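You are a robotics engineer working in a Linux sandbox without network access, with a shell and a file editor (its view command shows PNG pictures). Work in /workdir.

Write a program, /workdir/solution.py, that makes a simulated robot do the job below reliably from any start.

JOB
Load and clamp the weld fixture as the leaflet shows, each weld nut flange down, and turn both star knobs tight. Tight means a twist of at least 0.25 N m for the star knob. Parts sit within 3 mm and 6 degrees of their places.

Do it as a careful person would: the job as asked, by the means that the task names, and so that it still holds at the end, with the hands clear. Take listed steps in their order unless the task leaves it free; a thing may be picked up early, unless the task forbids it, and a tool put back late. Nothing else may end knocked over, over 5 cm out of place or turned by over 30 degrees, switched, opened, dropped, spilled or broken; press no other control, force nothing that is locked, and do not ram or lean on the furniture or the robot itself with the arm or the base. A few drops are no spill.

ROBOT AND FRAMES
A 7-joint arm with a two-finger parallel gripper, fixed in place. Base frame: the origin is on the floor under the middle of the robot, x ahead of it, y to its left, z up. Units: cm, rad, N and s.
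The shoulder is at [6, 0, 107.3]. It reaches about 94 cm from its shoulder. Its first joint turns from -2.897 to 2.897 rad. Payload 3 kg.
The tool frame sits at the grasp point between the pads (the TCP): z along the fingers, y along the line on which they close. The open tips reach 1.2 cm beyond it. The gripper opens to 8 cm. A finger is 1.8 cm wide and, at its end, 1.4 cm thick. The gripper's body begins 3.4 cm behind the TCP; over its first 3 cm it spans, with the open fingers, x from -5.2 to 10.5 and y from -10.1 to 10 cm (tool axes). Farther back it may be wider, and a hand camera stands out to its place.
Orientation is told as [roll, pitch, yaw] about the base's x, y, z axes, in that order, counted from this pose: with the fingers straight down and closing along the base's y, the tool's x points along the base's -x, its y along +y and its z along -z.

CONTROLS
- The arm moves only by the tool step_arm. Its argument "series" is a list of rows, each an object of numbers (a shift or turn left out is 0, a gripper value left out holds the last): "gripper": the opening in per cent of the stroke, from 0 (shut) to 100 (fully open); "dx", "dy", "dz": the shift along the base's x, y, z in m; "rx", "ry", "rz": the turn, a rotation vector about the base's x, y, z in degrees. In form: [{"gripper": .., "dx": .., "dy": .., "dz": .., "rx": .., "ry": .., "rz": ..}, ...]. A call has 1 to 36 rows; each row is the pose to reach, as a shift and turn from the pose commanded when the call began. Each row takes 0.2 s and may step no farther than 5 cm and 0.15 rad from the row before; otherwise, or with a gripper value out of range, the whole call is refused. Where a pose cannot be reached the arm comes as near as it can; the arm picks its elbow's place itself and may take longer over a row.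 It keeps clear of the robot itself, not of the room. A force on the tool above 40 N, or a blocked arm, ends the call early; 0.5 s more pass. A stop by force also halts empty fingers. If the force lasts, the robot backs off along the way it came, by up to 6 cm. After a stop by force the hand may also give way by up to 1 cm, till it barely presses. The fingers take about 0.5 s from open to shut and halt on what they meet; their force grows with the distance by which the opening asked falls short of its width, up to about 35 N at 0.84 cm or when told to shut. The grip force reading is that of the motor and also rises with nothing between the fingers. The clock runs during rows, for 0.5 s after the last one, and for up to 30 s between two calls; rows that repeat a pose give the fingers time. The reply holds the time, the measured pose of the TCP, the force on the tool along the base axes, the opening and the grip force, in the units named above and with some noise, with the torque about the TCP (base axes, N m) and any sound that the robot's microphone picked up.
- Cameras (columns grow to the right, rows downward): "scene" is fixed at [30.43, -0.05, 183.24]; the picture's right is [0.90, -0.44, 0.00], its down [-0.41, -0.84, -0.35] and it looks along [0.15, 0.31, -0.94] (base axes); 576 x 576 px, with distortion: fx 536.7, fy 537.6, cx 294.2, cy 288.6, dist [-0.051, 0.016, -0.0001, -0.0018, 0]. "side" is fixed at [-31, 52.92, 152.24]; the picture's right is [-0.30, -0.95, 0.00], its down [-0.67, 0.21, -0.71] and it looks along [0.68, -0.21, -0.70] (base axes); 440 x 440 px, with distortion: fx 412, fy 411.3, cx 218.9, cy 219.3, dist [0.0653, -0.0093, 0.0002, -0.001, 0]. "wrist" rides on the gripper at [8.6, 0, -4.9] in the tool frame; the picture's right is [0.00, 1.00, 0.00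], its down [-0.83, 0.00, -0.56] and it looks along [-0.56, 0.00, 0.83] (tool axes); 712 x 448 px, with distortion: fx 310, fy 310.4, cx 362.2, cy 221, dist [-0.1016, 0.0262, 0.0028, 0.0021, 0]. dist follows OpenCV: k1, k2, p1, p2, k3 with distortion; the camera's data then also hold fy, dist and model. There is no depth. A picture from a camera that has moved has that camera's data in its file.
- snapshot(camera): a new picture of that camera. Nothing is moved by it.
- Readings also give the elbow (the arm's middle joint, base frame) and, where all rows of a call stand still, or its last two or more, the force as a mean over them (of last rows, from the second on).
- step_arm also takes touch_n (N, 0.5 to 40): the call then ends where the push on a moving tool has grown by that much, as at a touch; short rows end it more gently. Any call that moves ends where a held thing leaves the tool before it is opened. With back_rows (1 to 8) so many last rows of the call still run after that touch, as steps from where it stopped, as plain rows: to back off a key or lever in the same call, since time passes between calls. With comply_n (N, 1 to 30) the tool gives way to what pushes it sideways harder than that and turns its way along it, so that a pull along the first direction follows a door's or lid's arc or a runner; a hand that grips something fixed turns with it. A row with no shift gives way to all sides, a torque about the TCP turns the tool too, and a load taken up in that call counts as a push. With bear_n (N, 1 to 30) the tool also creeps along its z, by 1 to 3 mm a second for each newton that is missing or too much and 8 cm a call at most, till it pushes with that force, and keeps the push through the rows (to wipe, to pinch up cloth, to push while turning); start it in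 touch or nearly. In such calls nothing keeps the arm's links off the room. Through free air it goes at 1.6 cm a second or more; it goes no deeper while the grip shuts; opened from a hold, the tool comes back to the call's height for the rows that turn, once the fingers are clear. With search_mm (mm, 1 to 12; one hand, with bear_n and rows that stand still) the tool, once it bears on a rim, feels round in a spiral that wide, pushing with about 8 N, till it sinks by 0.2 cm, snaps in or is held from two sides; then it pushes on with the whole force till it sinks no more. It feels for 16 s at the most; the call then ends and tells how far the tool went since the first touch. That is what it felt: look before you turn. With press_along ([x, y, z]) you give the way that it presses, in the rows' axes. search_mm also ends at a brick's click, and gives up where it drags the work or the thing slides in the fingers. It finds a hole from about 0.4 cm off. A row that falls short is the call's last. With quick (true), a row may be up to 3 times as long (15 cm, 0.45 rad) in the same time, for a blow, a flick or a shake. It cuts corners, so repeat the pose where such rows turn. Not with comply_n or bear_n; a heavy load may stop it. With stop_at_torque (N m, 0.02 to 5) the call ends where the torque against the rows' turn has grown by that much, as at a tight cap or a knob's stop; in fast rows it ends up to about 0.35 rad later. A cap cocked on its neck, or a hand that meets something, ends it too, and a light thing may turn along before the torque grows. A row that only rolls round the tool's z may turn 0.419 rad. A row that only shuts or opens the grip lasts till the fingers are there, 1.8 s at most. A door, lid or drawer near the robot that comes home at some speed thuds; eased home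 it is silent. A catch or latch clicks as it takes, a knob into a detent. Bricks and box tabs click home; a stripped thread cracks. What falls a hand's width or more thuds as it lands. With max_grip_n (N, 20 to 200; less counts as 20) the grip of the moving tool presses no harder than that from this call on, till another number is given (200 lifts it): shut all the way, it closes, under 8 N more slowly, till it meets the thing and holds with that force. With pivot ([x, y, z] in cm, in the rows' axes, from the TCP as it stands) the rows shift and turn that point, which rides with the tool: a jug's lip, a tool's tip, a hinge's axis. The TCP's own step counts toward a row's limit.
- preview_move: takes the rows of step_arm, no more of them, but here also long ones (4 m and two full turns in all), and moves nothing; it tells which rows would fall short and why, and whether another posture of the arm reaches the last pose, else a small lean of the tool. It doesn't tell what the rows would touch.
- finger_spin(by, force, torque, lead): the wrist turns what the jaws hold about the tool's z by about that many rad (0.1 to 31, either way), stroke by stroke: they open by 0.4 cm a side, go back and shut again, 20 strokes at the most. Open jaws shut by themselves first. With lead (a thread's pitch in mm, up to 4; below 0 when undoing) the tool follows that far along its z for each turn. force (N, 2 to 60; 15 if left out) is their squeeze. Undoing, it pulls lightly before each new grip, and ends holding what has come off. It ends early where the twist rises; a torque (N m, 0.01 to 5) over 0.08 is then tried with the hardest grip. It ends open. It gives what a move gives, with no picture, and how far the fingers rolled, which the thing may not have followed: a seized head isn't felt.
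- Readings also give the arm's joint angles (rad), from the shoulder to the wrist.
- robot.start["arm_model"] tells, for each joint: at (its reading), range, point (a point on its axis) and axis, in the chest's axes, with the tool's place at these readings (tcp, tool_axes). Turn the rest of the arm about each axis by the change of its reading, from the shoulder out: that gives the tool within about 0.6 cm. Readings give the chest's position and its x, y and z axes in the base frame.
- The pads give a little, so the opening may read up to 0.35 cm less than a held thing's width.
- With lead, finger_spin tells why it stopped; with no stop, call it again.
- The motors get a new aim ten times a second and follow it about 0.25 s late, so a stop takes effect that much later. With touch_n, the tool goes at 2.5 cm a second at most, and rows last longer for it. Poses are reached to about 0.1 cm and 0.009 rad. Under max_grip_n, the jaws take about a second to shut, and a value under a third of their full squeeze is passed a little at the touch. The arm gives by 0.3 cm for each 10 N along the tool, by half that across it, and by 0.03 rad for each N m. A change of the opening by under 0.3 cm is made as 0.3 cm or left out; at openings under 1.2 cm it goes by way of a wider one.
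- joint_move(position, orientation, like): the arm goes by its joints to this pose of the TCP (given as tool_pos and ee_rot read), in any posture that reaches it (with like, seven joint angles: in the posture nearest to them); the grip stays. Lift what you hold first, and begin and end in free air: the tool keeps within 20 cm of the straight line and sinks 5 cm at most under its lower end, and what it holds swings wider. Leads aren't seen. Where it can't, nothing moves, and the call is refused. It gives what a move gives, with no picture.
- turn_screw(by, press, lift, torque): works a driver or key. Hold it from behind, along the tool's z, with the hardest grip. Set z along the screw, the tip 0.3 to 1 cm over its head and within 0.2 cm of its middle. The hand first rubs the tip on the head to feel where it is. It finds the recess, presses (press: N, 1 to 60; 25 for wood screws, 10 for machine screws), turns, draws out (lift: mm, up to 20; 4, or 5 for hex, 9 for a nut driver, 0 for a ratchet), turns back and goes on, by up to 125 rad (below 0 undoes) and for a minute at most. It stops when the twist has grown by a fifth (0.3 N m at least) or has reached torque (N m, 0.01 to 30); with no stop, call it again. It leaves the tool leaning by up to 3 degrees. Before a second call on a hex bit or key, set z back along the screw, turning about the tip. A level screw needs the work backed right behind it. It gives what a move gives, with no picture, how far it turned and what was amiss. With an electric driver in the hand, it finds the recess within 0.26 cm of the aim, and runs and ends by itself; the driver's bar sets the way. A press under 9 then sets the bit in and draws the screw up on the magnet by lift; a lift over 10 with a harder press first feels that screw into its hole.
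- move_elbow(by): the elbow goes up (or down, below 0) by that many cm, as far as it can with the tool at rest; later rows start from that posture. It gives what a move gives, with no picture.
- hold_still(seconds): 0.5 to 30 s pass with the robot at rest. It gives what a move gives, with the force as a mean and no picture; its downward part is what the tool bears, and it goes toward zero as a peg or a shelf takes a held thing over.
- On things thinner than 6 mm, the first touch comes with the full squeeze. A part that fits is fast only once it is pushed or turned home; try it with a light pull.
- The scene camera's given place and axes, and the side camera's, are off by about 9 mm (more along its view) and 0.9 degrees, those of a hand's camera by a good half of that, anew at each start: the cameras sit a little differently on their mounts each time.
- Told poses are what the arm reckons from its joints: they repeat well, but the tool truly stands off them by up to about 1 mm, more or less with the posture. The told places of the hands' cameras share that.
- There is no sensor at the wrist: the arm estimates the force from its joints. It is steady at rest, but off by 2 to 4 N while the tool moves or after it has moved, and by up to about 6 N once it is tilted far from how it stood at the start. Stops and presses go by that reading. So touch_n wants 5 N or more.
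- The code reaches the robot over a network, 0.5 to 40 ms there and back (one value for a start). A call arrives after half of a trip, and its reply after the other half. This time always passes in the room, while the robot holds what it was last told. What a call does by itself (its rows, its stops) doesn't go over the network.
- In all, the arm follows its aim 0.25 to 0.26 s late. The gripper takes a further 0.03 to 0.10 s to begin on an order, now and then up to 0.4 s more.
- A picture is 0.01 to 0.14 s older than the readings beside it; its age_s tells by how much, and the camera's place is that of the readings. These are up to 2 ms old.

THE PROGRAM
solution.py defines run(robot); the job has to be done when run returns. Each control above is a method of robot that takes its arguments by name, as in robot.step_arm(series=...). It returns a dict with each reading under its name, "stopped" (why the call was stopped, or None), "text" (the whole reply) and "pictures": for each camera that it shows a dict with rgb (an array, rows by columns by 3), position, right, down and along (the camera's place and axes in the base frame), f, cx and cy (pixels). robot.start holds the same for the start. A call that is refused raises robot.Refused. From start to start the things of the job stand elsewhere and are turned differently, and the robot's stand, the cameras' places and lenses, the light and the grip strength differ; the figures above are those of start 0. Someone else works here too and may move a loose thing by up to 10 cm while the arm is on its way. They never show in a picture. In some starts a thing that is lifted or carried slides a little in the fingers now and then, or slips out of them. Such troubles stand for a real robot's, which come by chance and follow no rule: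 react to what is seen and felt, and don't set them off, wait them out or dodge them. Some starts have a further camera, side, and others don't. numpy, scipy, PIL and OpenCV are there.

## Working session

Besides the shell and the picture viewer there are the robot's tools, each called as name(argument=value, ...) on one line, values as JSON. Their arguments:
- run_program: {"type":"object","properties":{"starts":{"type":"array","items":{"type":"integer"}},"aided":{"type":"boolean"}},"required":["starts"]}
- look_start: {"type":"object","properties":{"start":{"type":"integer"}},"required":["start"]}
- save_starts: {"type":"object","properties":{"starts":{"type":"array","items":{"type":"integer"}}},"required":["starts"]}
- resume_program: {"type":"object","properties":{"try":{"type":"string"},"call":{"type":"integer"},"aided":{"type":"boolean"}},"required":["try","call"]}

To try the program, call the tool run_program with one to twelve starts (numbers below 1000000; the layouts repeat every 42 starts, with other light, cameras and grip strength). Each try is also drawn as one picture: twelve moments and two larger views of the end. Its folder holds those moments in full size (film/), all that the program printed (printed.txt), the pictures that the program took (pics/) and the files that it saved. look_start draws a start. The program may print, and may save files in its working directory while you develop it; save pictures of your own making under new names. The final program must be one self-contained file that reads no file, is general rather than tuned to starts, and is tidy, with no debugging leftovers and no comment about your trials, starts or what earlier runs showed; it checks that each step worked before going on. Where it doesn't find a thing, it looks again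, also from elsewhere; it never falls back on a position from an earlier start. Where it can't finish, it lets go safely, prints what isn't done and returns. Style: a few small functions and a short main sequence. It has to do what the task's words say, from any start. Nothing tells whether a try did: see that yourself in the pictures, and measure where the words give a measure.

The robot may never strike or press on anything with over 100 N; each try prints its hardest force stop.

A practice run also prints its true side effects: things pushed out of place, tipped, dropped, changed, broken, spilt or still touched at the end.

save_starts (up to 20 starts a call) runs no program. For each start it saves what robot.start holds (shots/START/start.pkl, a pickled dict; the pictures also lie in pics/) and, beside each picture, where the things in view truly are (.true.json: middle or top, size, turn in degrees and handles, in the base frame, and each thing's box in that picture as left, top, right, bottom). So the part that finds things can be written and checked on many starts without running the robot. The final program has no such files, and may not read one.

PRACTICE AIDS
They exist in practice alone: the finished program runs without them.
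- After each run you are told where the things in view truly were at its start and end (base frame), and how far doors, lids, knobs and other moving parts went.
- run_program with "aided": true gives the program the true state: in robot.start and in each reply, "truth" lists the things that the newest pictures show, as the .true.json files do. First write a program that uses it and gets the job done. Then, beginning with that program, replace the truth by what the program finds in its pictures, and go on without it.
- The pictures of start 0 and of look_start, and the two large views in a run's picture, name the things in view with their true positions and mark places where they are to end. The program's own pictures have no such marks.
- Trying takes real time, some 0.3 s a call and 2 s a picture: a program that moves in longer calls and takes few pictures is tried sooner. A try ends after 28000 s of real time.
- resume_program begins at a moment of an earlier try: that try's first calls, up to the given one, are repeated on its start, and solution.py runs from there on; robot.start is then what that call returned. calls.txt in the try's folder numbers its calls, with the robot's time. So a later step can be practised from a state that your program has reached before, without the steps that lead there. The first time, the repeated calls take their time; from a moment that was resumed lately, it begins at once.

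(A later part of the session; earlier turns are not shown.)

```bash
cd /workdir && cat runs/048_start334/printed.txt; ls -la runs/048_start334/.link; ls -la --time-style=full-iso runs/048_start334/pics | awk '{print $7,$9,$5}' | grep png | awk 'NR<4 || NR%5==0' | tail -50; ls runs/048_start334/pics | wc -l;  ls -la --time-style=full-iso runs/048_start334/pics | tail -12; dmesg 2>/dev/null | tail -5
```

```text
pin: the pin is not where it was
total 756
drwxr-xr-x 2 agent agent 4096 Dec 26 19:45 .
drwxr-xr-x 4 agent agent 4096 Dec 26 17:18 ..
-rw-r--r-- 1 agent agent 1647 Jan  1  1970 answer0
-rw-r--r-- 1 agent agent  943 Jan  1  1970 answer1
-rw-r--r-- 1 agent agent  939 Jan  1  1970 answer10
-rw-r--r-- 1 agent agent  931 Jan  1  1970 answer11
-rw-r--r-- 1 agent agent  935 Jan  1  1970 answer12
-rw-r--r-- 1 agent agent   88 Jan  1  1970 answer13
-rw-r--r-- 1 agent agent  957 Jan  1  1970 answer14
-rw-r--r-- 1 agent agent  929 Jan  1  1970 answer15
-rw-r--r-- 1 agent agent   88 Jan  1  1970 answer16
-rw-r--r-- 1 agent agent  959 Jan  1  1970 answer17
-rw-r--r-- 1 agent agent  931 Jan  1  1970 answer18
-rw-r--r-- 1 agent agent   88 Jan  1  1970 answer19
-rw-r--r-- 1 agent agent   88 Jan  1  1970 answer2
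-rw-r--r-- 1 agent agent  955 Jan  1  1970 answer20
-rw-r--r-- 1 agent agent   88 Jan  1  1970 answer21
-rw-r--r-- 1 agent agent  943 Jan  1  1970 answer22
-rw-r--r-- 1 agent agent   88 Jan  1  1970 answer23
-rw-r--r-- 1 agent agent  949 Jan  1  1970 answer24
-rw-r--r-- 1 agent agent   88 Jan  1  1970 answer25
-rw-r--r-- 1 agent agent  963 Jan  1  1970 answer26
-rw-r--r-- 1 agent agent   88 Jan  1  1970 answer27
-rw-r--r-- 1 agent agent  949 Jan  1  1970 answer28
-rw-r--r-- 1 agent agent   88 Jan  1  1970 answer29
-rw-r--r-- 1 agent agent  959 Jan  1  1970 answer3
-rw-r--r-- 1 agent agent  955 Jan  1  1970 answer30
-rw-r--r-- 1 agent agent   88 Jan  1  1970 answer31
-rw-r--r-- 1 agent agent  939 Jan  1  1970 answer32
-rw-r--r-- 1 agent agent  937 Jan  1  1970 answer33
-rw-r--r-- 1 agent agent   88 Jan  1  1970 answer34
-rw-r--r-- 1 agent agent  939 Jan  1  1970 answer35
-rw-r--r-- 1 agent agent   88 Jan  1  1970 answer36
-rw-r--r-- 1 agent agent  945 Jan  1  1970 answer37
-rw-r--r-- 1 agent agent   88 Jan  1  1970 answer38
-rw-r--r-- 1 agent agent  939 Jan  1  1970 answer39
-rw-r--r-- 1 agent agent   88 Jan  1  1970 answer4
-rw-r--r-- 1 agent agent  933 Jan  1  1970 answer40
-rw-r--r-- 1 agent agent   88 Jan  1  1970 answer41
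-rw-r--r-- 1 agent agent  945 Jan  1  1970 answer42
-rw-r--r-- 1 agent agent   88 Jan  1  1970 answer43
-rw-r--r-- 1 agent agent  947 Jan  1  1970 answer44
-rw-r--r-- 1 agent agent   88 Jan  1  1970 answer45
-rw-r--r-- 1 agent agent  937 Jan  1  1970 answer46
-rw-r--r-- 1 agent agent   88 Jan  1  1970 answer47
-rw-r--r-- 1 agent agent  939 Jan  1  1970 answer48
-rw-r--r-- 1 agent agent   88 Jan  1  1970 answer49
-rw-r--r-- 1 agent agent  939 Jan  1  1970 answer5
-rw-r--r-- 1 agent agent  943 Jan  1  1970 answer50
-rw-r--r-- 1 agent agent   88 Jan  1  1970 answer51
-rw-r--r-- 1 agent agent  945 Jan  1  1970 answer52
-rw-r--r-- 1 agent agent   88 Jan  1  1970 answer53
-rw-r--r-- 1 agent agent  941 Jan  1  1970 answer54
-rw-r--r-- 1 agent agent   88 Jan  1  1970 answer55
-rw-r--r-- 1 agent agent  939 Jan  1  1970 answer56
-rw-r--r-- 1 agent agent   88 Jan  1  1970 answer57
-rw-r--r-- 1 agent agent  929 Jan  1  1970 answer58
-rw-r--r-- 1 agent agent   88 Jan  1  1970 answer59
-rw-r--r-- 1 agent agent  939 Jan  1  1970 answer6
-rw-r--r-- 1 agent agent  941 Jan  1  1970 answer60
-rw-r--r-- 1 agent agent   88 Jan  1  1970 answer61
-rw-r--r-- 1 agent agent  943 Jan  1  1970 answer62
-rw-r--r-- 1 agent agent   88 Jan  1  1970 answer63
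-rw-r--r-- 1 agent agent  955 Jan  1  1970 answer64
-rw-r--r-- 1 agent agent   88 Jan  1  1970 answer65
-rw-r--r-- 1 agent agent  941 Jan  1  1970 answer66
-rw-r--r-- 1 agent agent   88 Jan  1  1970 answer67
-rw-r--r-- 1 agent agent  951 Jan  1  1970 answer68
-rw-r--r-- 1 agent agent  941 Jan  1  1970 answer69
-rw-r--r-- 1 agent agent   88 Jan  1  1970 answer7
-rw-r--r-- 1 agent agent   88 Jan  1  1970 answer70
-rw-r--r-- 1 agent agent  945 Jan  1  1970 answer71
-rw-r--r-- 1 agent agent   88 Jan  1  1970 answer72
-rw-r--r-- 1 agent agent  941 Jan  1  1970 answer73
-rw-r--r-- 1 agent agent   88 Jan  1  1970 answer74
-rw-r--r-- 1 agent agent  943 Jan  1  1970 answer75
-rw-r--r-- 1 agent agent   88 Jan  1  1970 answer76
-rw-r--r-- 1 agent agent  939 Jan  1  1970 answer77
-rw-r--r-- 1 agent agent  947 Jan  1  1970 answer78
-rw-r--r-- 1 agent agent  933 Jan  1  1970 answer79
-rw-r--r-- 1 agent agent  945 Jan  1  1970 answer8
-rw-r--r-- 1 agent agent   88 Jan  1  1970 answer80
-rw-r--r-- 1 agent agent  951 Jan  1  1970 answer81
-rw-r--r-- 1 agent agent  951 Jan  1  1970 answer82
-rw-r--r-- 1 agent agent   88 Jan  1  1970 answer83
-rw-r--r-- 1 agent agent  947 Jan  1  1970 answer84
-rw-r--r-- 1 agent agent  945 Jan  1  1970 answer85
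-rw-r--r-- 1 agent agent   88 Jan  1  1970 answer86
-rw-r--r-- 1 agent agent  965 Jan  1  1970 answer87
-rw-r--r-- 1 agent agent   88 Jan  1  1970 answer88
-rw-r--r-- 1 agent agent  955 Jan  1  1970 answer89
-rw-r--r-- 1 agent agent   88 Jan  1  1970 answer9
-rw-r--r-- 1 agent agent   88 Jan  1  1970 answer90
-rw-r--r-- 1 agent agent  957 Jan  1  1970 answer91
-rw-r--r-- 1 agent agent   88 Jan  1  1970 answer92
-rw-r--r-- 1 agent agent  875 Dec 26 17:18 call1
-rw-r--r-- 1 agent agent 4029 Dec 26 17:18 call10
-rw-r--r-- 1 agent agent   57 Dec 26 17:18 call11
-rw-r--r-- 1 agent agent  580 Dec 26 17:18 call12
-rw-r--r-- 1 agent agent   64 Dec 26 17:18 call13
-rw-r--r-- 1 agent agent 1598 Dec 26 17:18 call14
-rw-r--r-- 1 agent agent   57 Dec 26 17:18 call15
-rw-r--r-- 1 agent agent   64 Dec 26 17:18 call16
-rw-r--r-- 1 agent agent 1084 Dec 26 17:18 call17
-rw-r--r-- 1 agent agent   57 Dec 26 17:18 call18
-rw-r--r-- 1 agent agent   64 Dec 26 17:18 call19
-rw-r--r-- 1 agent agent   64 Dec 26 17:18 call2
-rw-r--r-- 1 agent agent 1266 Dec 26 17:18 call20
-rw-r--r-- 1 agent agent   64 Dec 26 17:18 call21
-rw-r--r-- 1 agent agent 1788 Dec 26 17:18 call22
-rw-r--r-- 1 agent agent   64 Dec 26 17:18 call23
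-rw-r--r-- 1 agent agent 1800 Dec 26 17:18 call24
-rw-r--r-- 1 agent agent   64 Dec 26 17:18 call25
-rw-r--r-- 1 agent agent 1440 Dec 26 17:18 call26
-rw-r--r-- 1 agent agent   64 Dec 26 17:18 call27
-rw-r--r-- 1 agent agent 1264 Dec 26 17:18 call28
-rw-r--r-- 1 agent agent   64 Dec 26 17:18 call29
-rw-r--r-- 1 agent agent 3396 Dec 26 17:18 call3
-rw-r--r-- 1 agent agent 2954 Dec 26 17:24 call30
-rw-r--r-- 1 agent agent   64 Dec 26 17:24 call31
-rw-r--r-- 1 agent agent  231 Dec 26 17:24 call32
-rw-r--r-- 1 agent agent 3059 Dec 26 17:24 call33
-rw-r--r-- 1 agent agent   64 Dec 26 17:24 call34
-rw-r--r-- 1 agent agent 1924 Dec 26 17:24 call35
-rw-r--r-- 1 agent agent   64 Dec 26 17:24 call36
-rw-r--r-- 1 agent agent 2094 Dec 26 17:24 call37
-rw-r--r-- 1 agent agent   64 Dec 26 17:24 call38
-rw-r--r-- 1 agent agent 3427 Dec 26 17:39 call39
-rw-r--r-- 1 agent agent   64 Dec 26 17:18 call4
-rw-r--r-- 1 agent agent   57 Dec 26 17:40 call40
-rw-r--r-- 1 agent agent   64 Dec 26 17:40 call41
-rw-r--r-- 1 agent agent 2099 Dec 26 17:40 call42
-rw-r--r-- 1 agent agent   64 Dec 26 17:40 call43
-rw-r--r-- 1 agent agent 1932 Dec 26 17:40 call44
-rw-r--r-- 1 agent agent   64 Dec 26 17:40 call45
-rw-r--r-- 1 agent agent 3735 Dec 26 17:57 call46
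-rw-r--r-- 1 agent agent   64 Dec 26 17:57 call47
-rw-r--r-- 1 agent agent 1945 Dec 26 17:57 call48
-rw-r--r-- 1 agent agent   64 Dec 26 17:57 call49
-rw-r--r-- 1 agent agent 3948 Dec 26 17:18 call5
-rw-r--r-- 1 agent agent 2091 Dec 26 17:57 call50
-rw-r--r-- 1 agent agent   64 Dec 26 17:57 call51
-rw-r--r-- 1 agent agent 3746 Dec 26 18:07 call52
-rw-r--r-- 1 agent agent   64 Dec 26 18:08 call53
-rw-r--r-- 1 agent agent 1941 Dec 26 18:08 call54
-rw-r--r-- 1 agent agent   64 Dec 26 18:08 call55
-rw-r--r-- 1 agent agent 2094 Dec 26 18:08 call56
-rw-r--r-- 1 agent agent   64 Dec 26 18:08 call57
-rw-r--r-- 1 agent agent 3566 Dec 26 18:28 call58
-rw-r--r-- 1 agent agent   64 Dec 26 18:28 call59
-rw-r--r-- 1 agent agent  752 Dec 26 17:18 call6
-rw-r--r-- 1 agent agent 1950 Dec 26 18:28 call60
-rw-r--r-- 1 agent agent   64 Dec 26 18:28 call61
-rw-r--r-- 1 agent agent 1909 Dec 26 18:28 call62
-rw-r--r-- 1 agent agent   64 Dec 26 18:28 call63
-rw-r--r-- 1 agent agent 2556 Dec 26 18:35 call64
-rw-r--r-- 1 agent agent   64 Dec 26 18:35 call65
-rw-r--r-- 1 agent agent 1917 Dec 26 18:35 call66
-rw-r--r-- 1 agent agent   64 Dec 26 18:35 call67
-rw-r--r-- 1 agent agent 1906 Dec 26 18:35 call68
-rw-r--r-- 1 agent agent   57 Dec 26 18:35 call69
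-rw-r--r-- 1 agent agent   64 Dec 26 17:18 call7
-rw-r--r-- 1 agent agent   64 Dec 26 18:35 call70
-rw-r--r-- 1 agent agent 3738 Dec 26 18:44 call71
-rw-r--r-- 1 agent agent   64 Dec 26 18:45 call72
-rw-r--r-- 1 agent agent 2108 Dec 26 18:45 call73
-rw-r--r-- 1 agent agent   64 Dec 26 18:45 call74
-rw-r--r-- 1 agent agent 2091 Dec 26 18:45 call75
-rw-r--r-- 1 agent agent   64 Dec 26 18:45 call76
-rw-r--r-- 1 agent agent 3903 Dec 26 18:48 call77
-rw-r--r-- 1 agent agent  920 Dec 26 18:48 call78
-rw-r--r-- 1 agent agent   57 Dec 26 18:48 call79
-rw-r--r-- 1 agent agent 2380 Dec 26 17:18 call8
-rw-r--r-- 1 agent agent   64 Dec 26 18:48 call80
-rw-r--r-- 1 agent agent 1944 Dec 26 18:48 call81
-rw-r--r-- 1 agent agent   57 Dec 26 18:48 call82
-rw-r--r-- 1 agent agent   64 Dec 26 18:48 call83
-rw-r--r-- 1 agent agent 1920 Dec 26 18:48 call84
-rw-r--r-- 1 agent agent   57 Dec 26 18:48 call85
-rw-r--r-- 1 agent agent   64 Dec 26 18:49 call86
-rw-r--r-- 1 agent agent 3207 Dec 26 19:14 call87
-rw-r--r-- 1 agent agent   64 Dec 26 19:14 call88
-rw-r--r-- 1 agent agent 1940 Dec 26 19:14 call89
-rw-r--r-- 1 agent agent   64 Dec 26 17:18 call9
-rw-r--r-- 1 agent agent   64 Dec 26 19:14 call90
-rw-r--r-- 1 agent agent 2090 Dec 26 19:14 call91
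-rw-r--r-- 1 agent agent   64 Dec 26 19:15 call92
-rw-r--r-- 1 agent agent 3896 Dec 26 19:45 call93
-rw-r--r-- 1 agent agent    5 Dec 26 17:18 pid
-rw-r--r-- 1 agent agent    0 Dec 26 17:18 up
00:00:00.000000000 000_scene.png 469369
00:00:00.000000000 000_side.png 308517
00:00:00.000000000 000_wrist.png 456759
00:00:00.000000000 005_wrist.png 466355
00:00:00.000000000 023_wrist.png 432237
00:00:00.000000000 036_wrist.png 437652
00:00:00.000000000 052_wrist.png 444438
00:00:00.000000000 064_wrist.png 461719
00:00:00.000000000 076_wrist.png 467989
00:00:00.000000000 089_wrist.png 425868
00:00:00.000000000 104_wrist.png 443257
86
-rw-r--r-- 1 agent agent    272 1970-01-01 00:00:00.000000000 +0000 098_wrist.json
-rw-r--r-- 1 agent agent 441066 1970-01-01 00:00:00.000000000 +0000 098_wrist.png
-rw-r--r-- 1 agent agent    273 1970-01-01 00:00:00.000000000 +0000 101_wrist.json
-rw-r--r-- 1 agent agent 441165 1970-01-01 00:00:00.000000000 +0000 101_wrist.png
-rw-r--r-- 1 agent agent    273 1970-01-01 00:00:00.000000000 +0000 104_wrist.json
-rw-r--r-- 1 agent agent 443257 1970-01-01 00:00:00.000000000 +0000 104_wrist.png
-rw-r--r-- 1 agent agent    274 1970-01-01 00:00:00.000000000 +0000 107_wrist.json
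-rw-r--r-- 1 agent agent 469303 1970-01-01 00:00:00.000000000 +0000 107_wrist.png
-rw-r--r-- 1 agent agent    272 1970-01-01 00:00:00.000000000 +0000 109_wrist.json
-rw-r--r-- 1 agent agent 438129 1970-01-01 00:00:00.000000000 +0000 109_wrist.png
-rw-r--r-- 1 agent agent    268 1970-01-01 00:00:00.000000000 +0000 111_wrist.json
-rw-r--r-- 1 agent agent 444817 1970-01-01 00:00:00.000000000 +0000 111_wrist.png
```

```bash
cd /workdir && cat src/20*.py src/25*.py; cat tfind.py
```

```text
# ---------------------------------------------------------------- pictures

LENS = np.array([[0, -0.8275, -0.5614, 8.6], [1, 0, 0, 0], [0, -0.5614, 0.8275, -4.9], [0, 0, 0, 1]])


class View:
    """A picture with its camera. mount is how the camera truly sits against its told pose."""

    def __init__(self, picture, mount=np.eye(4), opening=None):
        self.told = np.eye(4)
        self.told[:3] = np.transpose([picture[k] for k in ("right", "down", "along", "position")])
        self.camera = self.told @ mount
        self.tool = self.told @ inv(LENS)
        self.focal = np.array([picture["f"], picture.get("fy", picture["f"])])
        self.centre = np.array([picture["cx"], picture["cy"]])
        self.dist = np.array(picture.get("dist", np.zeros(5)), float)
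        self.rgb = picture["rgb"]
        self.tone = cv2.GaussianBlur(np.sqrt(self.rgb.astype(np.float32) + 8), (0, 0), 0.6)
        self.free = np.pad(np.ones(np.subtract(self.rgb.shape[:2], 8), np.uint8), 4)
        for corners in [] if opening is None else hand_boxes(opening)[:4]:
            self.paint(self.free, [apply(self.tool, box(*corners.T))], 0)

    def project(self, points):
        p = apply(inv(self.camera), points)
        x, y = (p[:, :2] / p[:, 2:].clip(0.5)).clip(-1.8, 1.8).T
        k1, k2, p1, p2, k3 = self.dist
        r = x * x + y * y
        gain = 1 + r * (k1 + r * (k2 + r * k3))
        return np.c_[x * gain + 2 * p1 * x * y + p2 * (r + 2 * x * x),
                     y * gain + 2 * p2 * x * y + p1 * (r + 2 * y * y)] * self.focal + self.centre

    def on_level(self, pixels, z):
        """Where the pixels' rays meet the level z."""
        bent = (np.reshape(pixels, (-1, 1, 2)) - self.centre) / self.focal
        rays = np.insert(cv2.undistortPoints(bent, np.eye(3), self.dist)[:, 0], 2, 1, axis=1)
        rays, eye = rays @ self.camera[:3, :3].T, self.camera[:3, 3]
        return eye + rays * (z - eye[2]) / rays[:, 2:].clip(None, -0.01)

    def paint(self, mask, solids, value=1):
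        for points in solids:
            cv2.fillConvexPoly(mask, cv2.convexHull(self.project(points).round().astype(np.int32)), value)
        return mask

    def shows(self, points):
        return lookup(self.free, self.project(points)) > 0

    def edges(self, shape, T, others=()):
        """The shape's edges that the picture can show, in the base frame: points, directions, lengths."""
        eye = self.camera[:3, 3]
        e = shape.outline(apply(inv(T), eye))
        points = apply(T, e[:, :3])
        keep = self.shows(points)
        for other in others:
            back = inv(other.pose)
            keep[keep] = ~other.shape.hides(apply(back, points[keep]), apply(back, eye))
        return points[keep], e[keep, 3:6] @ T[:3, :3].T, e[keep, 12]

    @cached_property
    def colours(self):
        """Which pixels have each of the parts' colours, judged against the bench."""
        r, g, b = np.moveaxis(np.log(cv2.GaussianBlur(self.rgb.astype(np.float32), (0, 0), 1) + 6), 2, 0)
        bench = (abs(r - g) < 0.2) & (b - g < -0.03) & (b - g > -0.4) & (g > 4) & (self.free > 0)
        red, blue, light = (c - np.median(c[bench]) if bench.any() else c for c in (r - g, b - g, g))
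        return {"steel": (red > -0.48) & (red < 0.05) & ((blue - red > 0.14) | (light < -1) | (g > 5.52)),
                "brass": blue < -0.25, "copper": (red > 0.2) & (red < 0.62) & (blue > -0.42) & (blue < 0.05),
                "red": (red > 0.6) & (blue > -0.4), "bench": (abs(red) < 0.1) & (abs(blue) < 0.1) & (r < 5.54),
                "teal": (r - g < -0.4) & (b - g > -0.08) & (b - g < 0.32) & (g > 3.5)}

    @cached_property
    def edge_maps(self):
        """For eight directions, how well each pixel lies on an edge that faces that way."""
        gx, gy = (cv2.Sobel(self.tone, -1, *d, scale=1 / 8) for d in ((1, 0), (0, 1)))
        slopes = [norm(gx * np.cos(a) + gy * np.sin(a), axis=2) for a in np.arange(8, dtype=np.float32) * PI / 8]
        maps = ((slopes[k] - slopes[k - 4]).clip(0, 0.8) * self.free for k in range(8))
        return [cv2.convertScaleAbs(cv2.GaussianBlur(edges, (0, 0), 1.3), alpha=300) for edges in maps]

    def edge_offsets(self, pixels, normals, blur):
        """How far along each normal the nearest clear edge lies (px), and how clear it is (0 to 1)."""
        steps = np.arange(-int(6 * blur) - 4, int(6 * blur) + 5) / 2
        at = (pixels[:, None] + steps[:, None] * normals[:, None]).astype(np.float32)
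        line = cv2.remap(self.tone, at, None, cv2.INTER_CUBIC, borderMode=cv2.BORDER_REPLICATE)
        slope = norm(line[:, 2:] - line[:, :-2], axis=2)
        before, here, after, steps = slope[:, :-2], slope[:, 1:-1], slope[:, 2:], steps[2:-2]
        peaks = here * ((here > before) & (here >= after))
        best = np.arange(len(at)), np.argmax(peaks.clip(0, 2) * np.exp(-0.5 * (steps / blur) ** 2), axis=1)
        bend = (before + after - 2 * here)[best].clip(None, -1e-3)
        offsets = steps[best[1]] + ((before - after)[best] / bend / 4).clip(-0.3, 0.3)
        return offsets, (peaks[best] - 0.2).clip(0, 1)


def lookup(image, pixels):
    """The image's values at the pixels; 0 outside it."""
    u, v = np.moveaxis(np.round(pixels).astype(int), -1, 0)
    height, width = image.shape[:2]
    return image[v.clip(0, height - 1), u.clip(0, width - 1)] * ((u >= 0) & (u < width) & (v >= 0) & (v < height))


def normals_in(view, points, directions):
    """The edges' pixels, their normals, and the pixels per cm along them."""
    pixels = view.project(points)
    along = (view.project(points + 0.01 * directions) - pixels) * 100
    scale = norm(along, axis=1) + 1e-6
    return pixels, along[:, ::-1] * [-1, 1] / scale[:, None], scale


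def fit(views, shape, start, slack, others=(), axes=np.eye(4), blurs=(3, 3, 2, 1.5, 1, 1)):
    """Move a shape till its edges meet those in the pictures; gives the pose and the share of edges met.

    slack is how far it may be expected to shift (cm) and turn (rad), along the given axes.
    """
    frame = pose(apply(start, shape.middle), turn_of(axes))
    state, T, stiffness = np.zeros(6), start, 1 / np.square(slack)
    for blur in blurs:
        A, b, met, total = np.diag(stiffness), -stiffness * state, 0, 1
        for view in views:
            points, directions, lengths = view.edges(shape, T, others)
            if len(points) < 12:
                continue
            pixels, normals, scale = normals_in(view, points, directions)
            offsets, clear = view.edge_offsets(pixels, normals, blur)
            size = (lengths * scale).clip(0, 4) / 4
            weight = size * clear / (1 + (offsets / (0.6 * blur)) ** 2) / blur ** 2
            arms = points - apply(T, shape.middle)
            moves = [*frame[:3, :3].T, *[np.cross(axis, arms) for axis in frame[:3, :3].T]]
            J = 1e3 * np.array([np.sum((view.project(points + 1e-3 * m) - pixels) * normals, axis=1) for m in moves])
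            A, b = A + J * weight @ J.T, b + J * weight @ offsets
            met, total = met + np.sum(size * clear * np.exp(-0.5 * offsets ** 2)), total + size.sum()
        state = state + np.linalg.solve(A, b)
        T = frame @ pose(state[:3], state[3:]) @ inv(frame) @ start
    return T, met / total


def slide(views, shape, T, reach, others=(), heights=(0,)):
    """Shift a shape by up to reach (cm), and by one of the heights, to where its edges match best.

    Gives the match and the pose.
    """
    steps = np.linspace(-reach, reach, 2 * int(reach / 0.1) + 1)
    shifts = np.stack(np.meshgrid(steps, steps, heights), axis=-1).reshape(-1, 3)
    total = -3e-4 * norm(shifts, axis=1)
    for view in views:
        points, directions, lengths = view.edges(shape, T, others)
        if len(points) < 12:
            continue
        pixels, normals, scale = normals_in(view, points, directions)
        bins = np.round(np.arctan2(normals[:, 1], normals[:, 0]) * 8 / PI).astype(int) % 8
        moves = shifts @ (view.project(points.mean(0) + np.eye(3)) - view.project(points.mean(0) - np.eye(3))) / 2
        r = np.ceil(abs(moves).max(0)).astype(int)
        match = np.zeros(2 * r[::-1] + 1, np.float32)
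        for (u, v), k, weight in zip(pixels, bins, lengths * scale / np.sum(lengths * scale)):
            patch = cv2.getRectSubPix(view.edge_maps[k], match.shape[::-1], (u, v), patchType=cv2.CV_32F)
            cv2.scaleAdd(patch, weight, match, match)
        total += lookup(match, moves + r)
    return total.max(), pose(shifts[total.argmax()]) @ T


def plate_poses(view):
    """The two ways in which the fixture could stand on the largest teal patch within reach."""
    teal = cv2.morphologyEx(view.colours["teal"].astype(np.uint8), cv2.MORPH_OPEN, np.ones((3, 3)))
    labels = cv2.connectedComponents(cv2.dilate(teal, np.ones((9, 9))))[1][teal > 0]
    if len(labels) < 100:
        return []
    points = view.on_level(np.argwhere(teal)[:, ::-1], BENCH + 1.2)[:, :2]
    near = norm(points - SHOULDER[:2], axis=1) < 85
    if near.sum() < 100:
        return []
    middle, size, angle = cv2.minAreaRect(points[labels == np.bincount(labels[near]).argmax()].astype(np.float32))
    if not 10 < max(size) < 45:
        return []
    yaw = np.radians(angle + 90 * (size[1] > size[0]))
    return [pose((*middle, BENCH), (0, 0, yaw + k * PI)) @ pose((0, -0.4, 0)) for k in (0, 1)]


def calibrate(sightings):
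    """The camera's mount and the fixture's pose that agree best with sightings: (view, pose before its camera)."""
    marks = box((-14, -7, 0, 7, 14), (-6, 0, 7), (1, 4))
    shown = [(view, marks[view.shows(apply(view.camera @ seen, marks))], seen) for view, seen in sightings]

    def unpack(x):
        return pose(x[:3], x[3:6]), pose((*x[6:8], BENCH + x[8]), (0, 0, x[9]))

    def errors(x):
        mount, fixture = unpack(x)
        off = [apply(inv(view.told @ mount) @ fixture, points) - apply(seen, points) for view, points, seen in shown]
        return np.r_[np.vstack(off).ravel() / 0.25, x[:3] / 0.4, x[3:6] / 0.012, x[8] / 0.06]

    first = sightings[0][0].told @ sightings[0][1]
    return unpack(least_squares(errors, np.r_[np.zeros(6), first[:2, 3], 0, turn_of(first)[2]], loss="soft_l1").x)


# ---------------------------------------------------------------- finding things

KINDS = {"steel": ("pillar", "doubler", "cleat", "pin"), "brass": ("strap", "bracket", "nut"),
         "copper": ("block",), "red": ("knob",)}
COLOUR = {kind: colour for colour, kinds in KINDS.items() for kind in kinds}
PERIOD = dict(pillar=PI, doubler=PI, block=PI, nut=PI / 3, knob=PI / 3, pin=PI / 12,
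              strap=2 * PI, bracket=2 * PI, cleat=2 * PI)       # turns that leave a part as it was
GRID = np.dstack(np.meshgrid(np.arange(-64, 64, 0.4), np.arange(-36, 36, 0.4), 0)).reshape(-1, 3)
GRID_SIZE = (180, 320)
FLAT = (1, 1, 0.05, 0.005, 0.005, 0.3)                          # the slack of a part that stays as it lies
ASKEW = (1, 1, 0.4, 0.2, 0.2, 0.3)                              # and of one that may lie any way


def covered(view, solids, margin):
    return cv2.dilate(view.paint(np.zeros_like(view.free), solids), np.ones((2 * margin + 1,) * 2)) > 0


def confusing(things, colour, level):
    """The things' solids that could hide a part at this level, or be taken for one of this colour."""
    return [points for thing in things for k, points in enumerate(thing.solids) if points[:, 2].max() > level
            or COLOUR.get(thing.kind, "steel") == colour and (thing.kind, k) != ("fixture", 0)]


def coloured(views, colour, points, known):
    """Which of the points, all on one level, have the colour where no known thing accounts for it."""
    hits = seen = 0
    for view in views:
        rest = (view.free > 0) & ~covered(view, confusing(known, colour, points[:, 2].max(initial=0) - 0.1), 3)
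        pixels = view.project(points)
        hits, seen = hits + lookup(view.colours[colour] & rest, pixels), seen + lookup(rest, pixels)
    return (hits > 0.65 * seen) & (hits >= min(2, len(views)))


def bench_top(views, known):
    """Which cells of the grid round the fixture lie on the bench."""
    cells = coloured(views, "bench", apply(known[0].pose, GRID), known).reshape(GRID_SIZE).astype(np.uint8)
    cells = cv2.morphologyEx(cells, cv2.MORPH_OPEN, np.ones((5, 5)))
    labels = cv2.connectedComponents(cells)[1]
    hull = cv2.convexHull(np.argwhere(labels == np.bincount(labels[cells > 0]).argmax())[:, ::-1])
    return cv2.erode(cv2.fillConvexPoly(np.zeros_like(cells), hull, 1), np.ones((7, 7))).ravel() > 0


def on_plate(fixture, point):
    return np.all(abs(apply(inv(fixture.pose), point)[:2]) < (16, 8))


def on_bench(fixture, top, points):
    return lookup(top.reshape(GRID_SIZE), (apply(inv(fixture.pose), points) - GRID[0])[:, :2] / 0.4).all()


def likeness(views, thing, others):
    """How well a thing's edges and colour match the pictures (0 to 1)."""
    scores = []
    for view in views:
        T, edges = fit([view], thing.shape, thing.pose, (0.1, 0.1, 0.05, 0.005, 0.005, 0.02), others, blurs=(2, 1, 1))
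        here, colour = Thing(thing.kind, T).solids, view.colours[COLOUR[thing.kind]]
        rest = (view.free > 0) & ~covered(view, confusing(others, COLOUR[thing.kind], thing.middle[2]), 2)
        ground = view.colours["bench"] | view.colours["teal"]
        inside = np.maximum(colour, 0.7 * ~ground)[covered(view, here, 0) & rest]
        outside = colour[covered(view, here, 7) & ~covered(view, here, 3) & rest]
        fill, spill = (inside.sum() + 7) / (len(inside) + 10), outside.sum() / (len(outside) + 10)
        scores.append(edges * min(fill + 0.1, 1) * (1 - spill))
    return np.mean(scores)


def unexplained(view, known):
    """A copy of the view that is blind along the known things' edges."""
    lines = np.zeros_like(view.free)
    for thing in known:
        u, v = view.project(view.edges(thing.shape, thing.pose)[0]).round().astype(int).T
        lines[v, u] = 1
    rest = copy.copy(view)
    rest.colours, rest.free = view.colours, view.free * (cv2.dilate(lines, np.ones((5, 5))) == 0)
    rest.edge_maps = [edges * rest.free for edges in view.edge_maps]
    return rest


@cache
def attitudes(kind):
    """Directions of a part that may be up: upright, then those of its other rests, then slanted ones."""
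    shape, found = SHAPES[kind], [UP]
    turns = np.array([spin(a)[:3, :3] for a in np.arange(0, 2 * PI - 0.01, PERIOD[kind])])
    slanted = [(spin(k * PI / 4) @ pose(turn=(slant, 0, 0)))[:3, 2]
               for slant in (0.45, 0.9, 1.3, 1.75, 2.2, 2.7) for k in range(8)]
    for up in [*shape.settled(-shape.hull[0]), *slanted]:
        if np.max(turns @ up @ np.transpose(found)) < 0.96:
            found.append(up)
    return found


def unsunk(T, shape):
    """The pose, raised where it would have the shape inside the bench."""
    return max(T, standing(T, shape.corners, -0.05), key=lambda T: T[2, 3])


def placings(kind, up, seed, yaw):
    """Poses of a part with one of its directions up and its middle at the seed, turned every way."""
    shape = SHAPES[kind]
    for turn in np.arange(0, PERIOD[kind] if up[2] > 0.99 else 2 * PI, PI if kind == "pillar" else PI / 8):
        for shift in (-9, 0, 9) if kind == "pillar" else (0,):
            T = pose(seed) @ spin(yaw + turn) @ pose((shift, 0, 0)) @ tipping(up, UP) @ pose(-shape.middle)
            yield unsunk(T, shape)


def lookalikes(thing):
    """The part's pose, and those that are easily taken for it: the pillar looks much the same further along."""
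    return [thing.pose @ pose((x, 0, 0)) for x in (np.arange(-9, 10, 1.5) if thing.kind == "pillar" else [0])]


def leading(scored, count):
    return sorted(scored, key=lambda item: -item[0])[:count]


def identify(views, kind, seed, yaw, others, tumbled):
    """The pose in which a part of this kind explains the pictures round the seed best, with its score."""
    shape = SHAPES[kind]

    def credit(T):
        """Less than 1 for a pose that is deeper in the fixture than the part's holes and shank explain."""
        return np.clip(1 - 4 * (buried(shape, T, others) - (0.45 if kind == "pin" else 0.1)), 0.1, 1)

    def matches(up, seed, heights):
        for T in placings(kind, up, seed, yaw):
            floor = (standing(T, shape.corners) - T)[2, 3]
            match, T = slide(views, shape, T, 1.2 + shape.radius / 4, others, np.unique(np.maximum(heights, floor)))
            yield match * np.sqrt(credit(T)), T

    def fitted(start, slack, blurs=(3, 2, 1.5, 1)):
        thing = Thing(kind, unsunk(fit(views, shape, start, slack, others, blurs=blurs)[0], shape))
        return likeness(views, thing, others) * credit(thing.pose) + 0.015 * (slack is FLAT), thing

    def polished(best):
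        for nudge in CHANCE.normal(0, (0.2, 0.2, 0.1, 0.05, 0.05, 0.12), (24, 6)):
            start = pose(best[1].middle + nudge[:3], nudge[3:]) @ pose(-best[1].middle) @ best[1].pose
            best = max(best, fitted(start, ASKEW, (1.5, 1.5, 1)), key=lambda f: f[0])
        return best

    found = [fitted(T, FLAT) for _, T in leading(matches(UP, (*seed[:2], BENCH), [0]), 5)]
    if tumbled or kind == "pin":
        starts = [start for up in attitudes(kind) for start in leading(matches(up, seed, np.arange(-9, 10) / 4), 3)]
        askew = [fitted(T, ASKEW) for _, T in leading(starts, 20)]
        found += [polished(best) for best in leading(askew, 2) if best[0] > 0.25]
    for _ in range(2):
        found += [fitted(slide(views, shape, T, 0.8, others)[1], FLAT if T[2, 2] > 0.999 else ASKEW)
                  for T in lookalikes(leading(found, 1)[0][1])]
    return leading(found, 1)[0]


def thickest(cells, untried, least):
    """Which cells make up the ridge of the thickest patch."""
    mask = cv2.morphologyEx(cells.reshape(GRID_SIZE).astype(np.uint8), cv2.MORPH_CLOSE, np.ones((5, 5)))
    depth = cv2.distanceTransform(mask * untried.reshape(GRID_SIZE), cv2.DIST_L2, 5)
    labels = cv2.connectedComponents((depth > max(0.7 * depth.max(), least)).astype(np.uint8))[1].ravel()
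    return (labels == labels[depth.argmax()]) & (labels > 0)


def seeds(views, things, colour, height, area):
    """Points on a level, each with a yaw, where a part of the colour may lie. On the rail, steel doesn't stand out."""
    F = things[0].pose
    points, todo, untried = apply(F @ rise(height), GRID), area.copy(), area.copy()
    for _ in range(16):
        todo[todo] = coloured(views, colour, points[todo], things)
        ridge = thickest(todo, untried, 1.2 if height < 3 else 0.5)
        if not ridge.any():
            break
        seed = points[ridge].mean(0)
        untried &= ~ridge & (norm(points - seed, axis=1) > 1.2)
        x, y, _ = np.linalg.svd(points[ridge] - seed, full_matrices=False)[2][0]
        yield seed, np.arctan2(y, x)
    if colour == "steel" and height > 4:
        for seed in apply(F, box((0, -6, 6, -3, 3, -9, 9, -12, 12), [0], [height])):
            if all(view.shows([seed])[0] for view in views):
                yield seed, turn_of(F)[2]


def explain(views, things, kinds, seed, yaw, tumbled):
    """The part, of one of the kinds, that matches the nearest views of the seed best, with its score."""
    around = seed + box((-2.5, 2.5), (-2.5, 2.5), (0, 2))
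    near = sorted(views, key=lambda v: norm(v.camera[:3, 3] - seed) - 80 * v.shows(around).mean())[:3]
    others = [thing for thing in things if norm(thing.middle - seed) < thing.shape.radius + 18]
    near = [unexplained(view, others) for view in [v for v in near if v.shows([seed])[0]] or near]
    score, thing = leading([identify(near, kind, seed, yaw, others, tumbled) for kind in kinds], 1)[0]
    log('seed', COLOUR[thing.kind], apply(inv(things[0].pose), seed), thing.kind, score, thing.middle, np.degrees(np.arccos(thing.pose[2, 2])))
    return score * (Space(others).gap(thing.pose, thing.shape.bounds) < 1.5), thing


def find_parts(views, known, wanted, top, point=None, least=0.45):
    """Look for the wanted parts among what the known things don't explain: upright on the bench top or,
    if a point is given, lying any way round it. A poor match over the fixture waits for a better one."""
    things, wanted, doubtful, tumbled = list(known), list(wanted), [], point is not None
    area = top & (norm((apply(known[0].pose, GRID) - point)[:, :2], axis=1) < 22) if tumbled else top

    def accept(thing):
        things.append(thing)
        wanted.remove(thing.kind)

    for height, colour in itertools.product((0.6, 1.8, 3.2, 4.8) if tumbled else (0.6, 1.8, 3.2), KINDS):
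        spots = seeds(views, things, colour, height, area)
        while (kinds := [kind for kind in KINDS[colour] if kind in wanted]) and (spot := next(spots, None)):
            score, thing = explain(views, things, kinds, *spot, tumbled)
            if tumbled and least < score < 0.7 and on_plate(known[0], thing.middle):
                doubtful.append((score, thing))
                if score > 0.5:
                    break
            elif score > (0.45 if on_bench(known[0], top, thing.middle + box((-3, 3), (-3, 3), [0])) else 0.55):
                accept(thing)
    for _, thing in leading(doubtful, len(doubtful)):
        if thing.kind in wanted and all(norm(thing.middle - other.middle) > 3 for other in things[len(known):]):
            accept(thing)
    return things[len(known):]


def find_leaflet(views, fixture):
    shape = SHAPES["leaflet"]
    starts = [slide(views[:1], shape, fixture.pose @ pose((x, y, 0), (0, 0, yaw)), 3, [fixture])
              for x in range(-20, 21, 4) for y in range(8, 29, 4) for yaw in (-0.09, 0, 0.09)]
    fits = [fit(views, shape, T, (3, 3, 0.05, 0.002, 0.002, 0.1), [fixture], blurs=(6, 3, 2, 1.5))
            for _, T in leading(starts, 8)]
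    return Thing("leaflet", max(fits, key=lambda f: f[1])[0], loose=False)
"""replay the reviews of runs against the truth"""
import sys,re,time,glob,lib
from dev import *
from rep import NAME,num
from lib import *
KIND={v:k for k,v in NAME.items()}
def cases(run,ALL=False):
    R=Run(run); kind=None; seen=[]
    for l in R.log:
        w=l.split()
        if len(w)<2: continue
        if w[1]=='=====': kind=w[2]
        if w[1]=='review':
            k=int(w[0].split('/')[1]); p=np.array(num(l)[:3]); S=R.state(k)
            tr={}
            for j in (k-2,k-1,k):
                for t in R.truth(j):
                    if t['name'] in KIND: tr[(t['name'],*np.round(t['centre']))]=t
            ts=list(tr.values())
            known=[t for t in S['things'] if not t.loose or norm((t.middle-p)[:2])>22 or any(KIND[u['name']]==t.kind and norm(u['centre']-t.middle)<.5 for u in ts)]
            new=[u for u in ts if KIND[u['name']]==kind and norm((u['centre']-p)[:2])<18 and not any(t.kind==kind and norm(u['centre']-t.middle)<.7 for t in known[3:])]
            if len(new)!=1 or (not ALL and any(norm(np.subtract(new[0]["centre"],c))<.4 for c in seen)): continue
            seen.append(new[0]['centre'])
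            yield R,k,p,S,known,kind,new[0]
def one(R,k,p,S,known,kind,u,verbose=False):
    F=known[0].pose; views=[R.view(j) for j in (k-2,k-1,k)]; L=[]
    lib.log=lambda *a: L.append(a) if a[0]=='seed' else None
    area=S['top']&(norm((apply(F,GRID)-p)[:,:2],axis=1)<22); t0=time.time()
    f=find_parts(views,known,[kind],S['top'],p,float(os.environ.get('LEAST',.45)))
    at=apply(inv(F),u['centre']).round(1); sc=[round(float(a[4]),2) for a in L]
    if f: e=norm(f[0].middle-u['centre']); tl=np.degrees(np.arccos(f[0].pose[2,2])); res=f'e{e:.2f} t{tl:.0f}/{u["tilt"]}'+(' WRONG' if e>.35 or abs(tl-u['tilt'])>7 else '')
    else: res=f'MISSED t{u["tilt"]}'
    print(R.d[5:],k,kind,at.tolist(),res,sc,f'{time.time()-t0:.0f}s',flush=True)
    return views,f,L
if __name__=='__main__':
  for a in sys.argv[1:]:
    a,*ks=re.split("[:,]",a)
    for d in sorted(glob.glob(f'runs/{a}_*' if '_' not in a else f'runs/{a}')):
        for c in cases(d[5:],bool(ks)):
            if ks and str(c[1]) not in ks: continue
            if ks or c[6]['tilt']>4 or c[6]['centre'][2]>74.4+SHAPES[c[5]].middle[2]: one(*c)
```

```bash
cd /workdir && python -c "
import cv2,glob,numpy as np,json
ps=sorted(glob.glob('runs/048_start334/pics/*wrist.png'))
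print([p[-13:-10] for p in ps])
ims=[]
for p in ps[1:17]:
    im=cv2.resize(cv2.imread(p),(445,280),interpolation=cv2.INTER_AREA); cv2.putText(im,p[-13:-10],(5,25),0,0.9,(0,255,255),2); ims.append(im)
cv2.imwrite('v/f334.png',np.vstack([np.hstack(ims[i:i+4]) for i in (0,4,8,12)]))
"
```

```text
['000', '002', '005', '009', '011', '016', '020', '023', '026', '028', '031', '033', '036', '039', '043', '045', '048', '052', '054', '057', '060', '062', '064', '067', '069', '071', '074', '076', '078', '081', '083', '086', '089', '091', '093', '098', '101', '104', '107', '109', '111']
```

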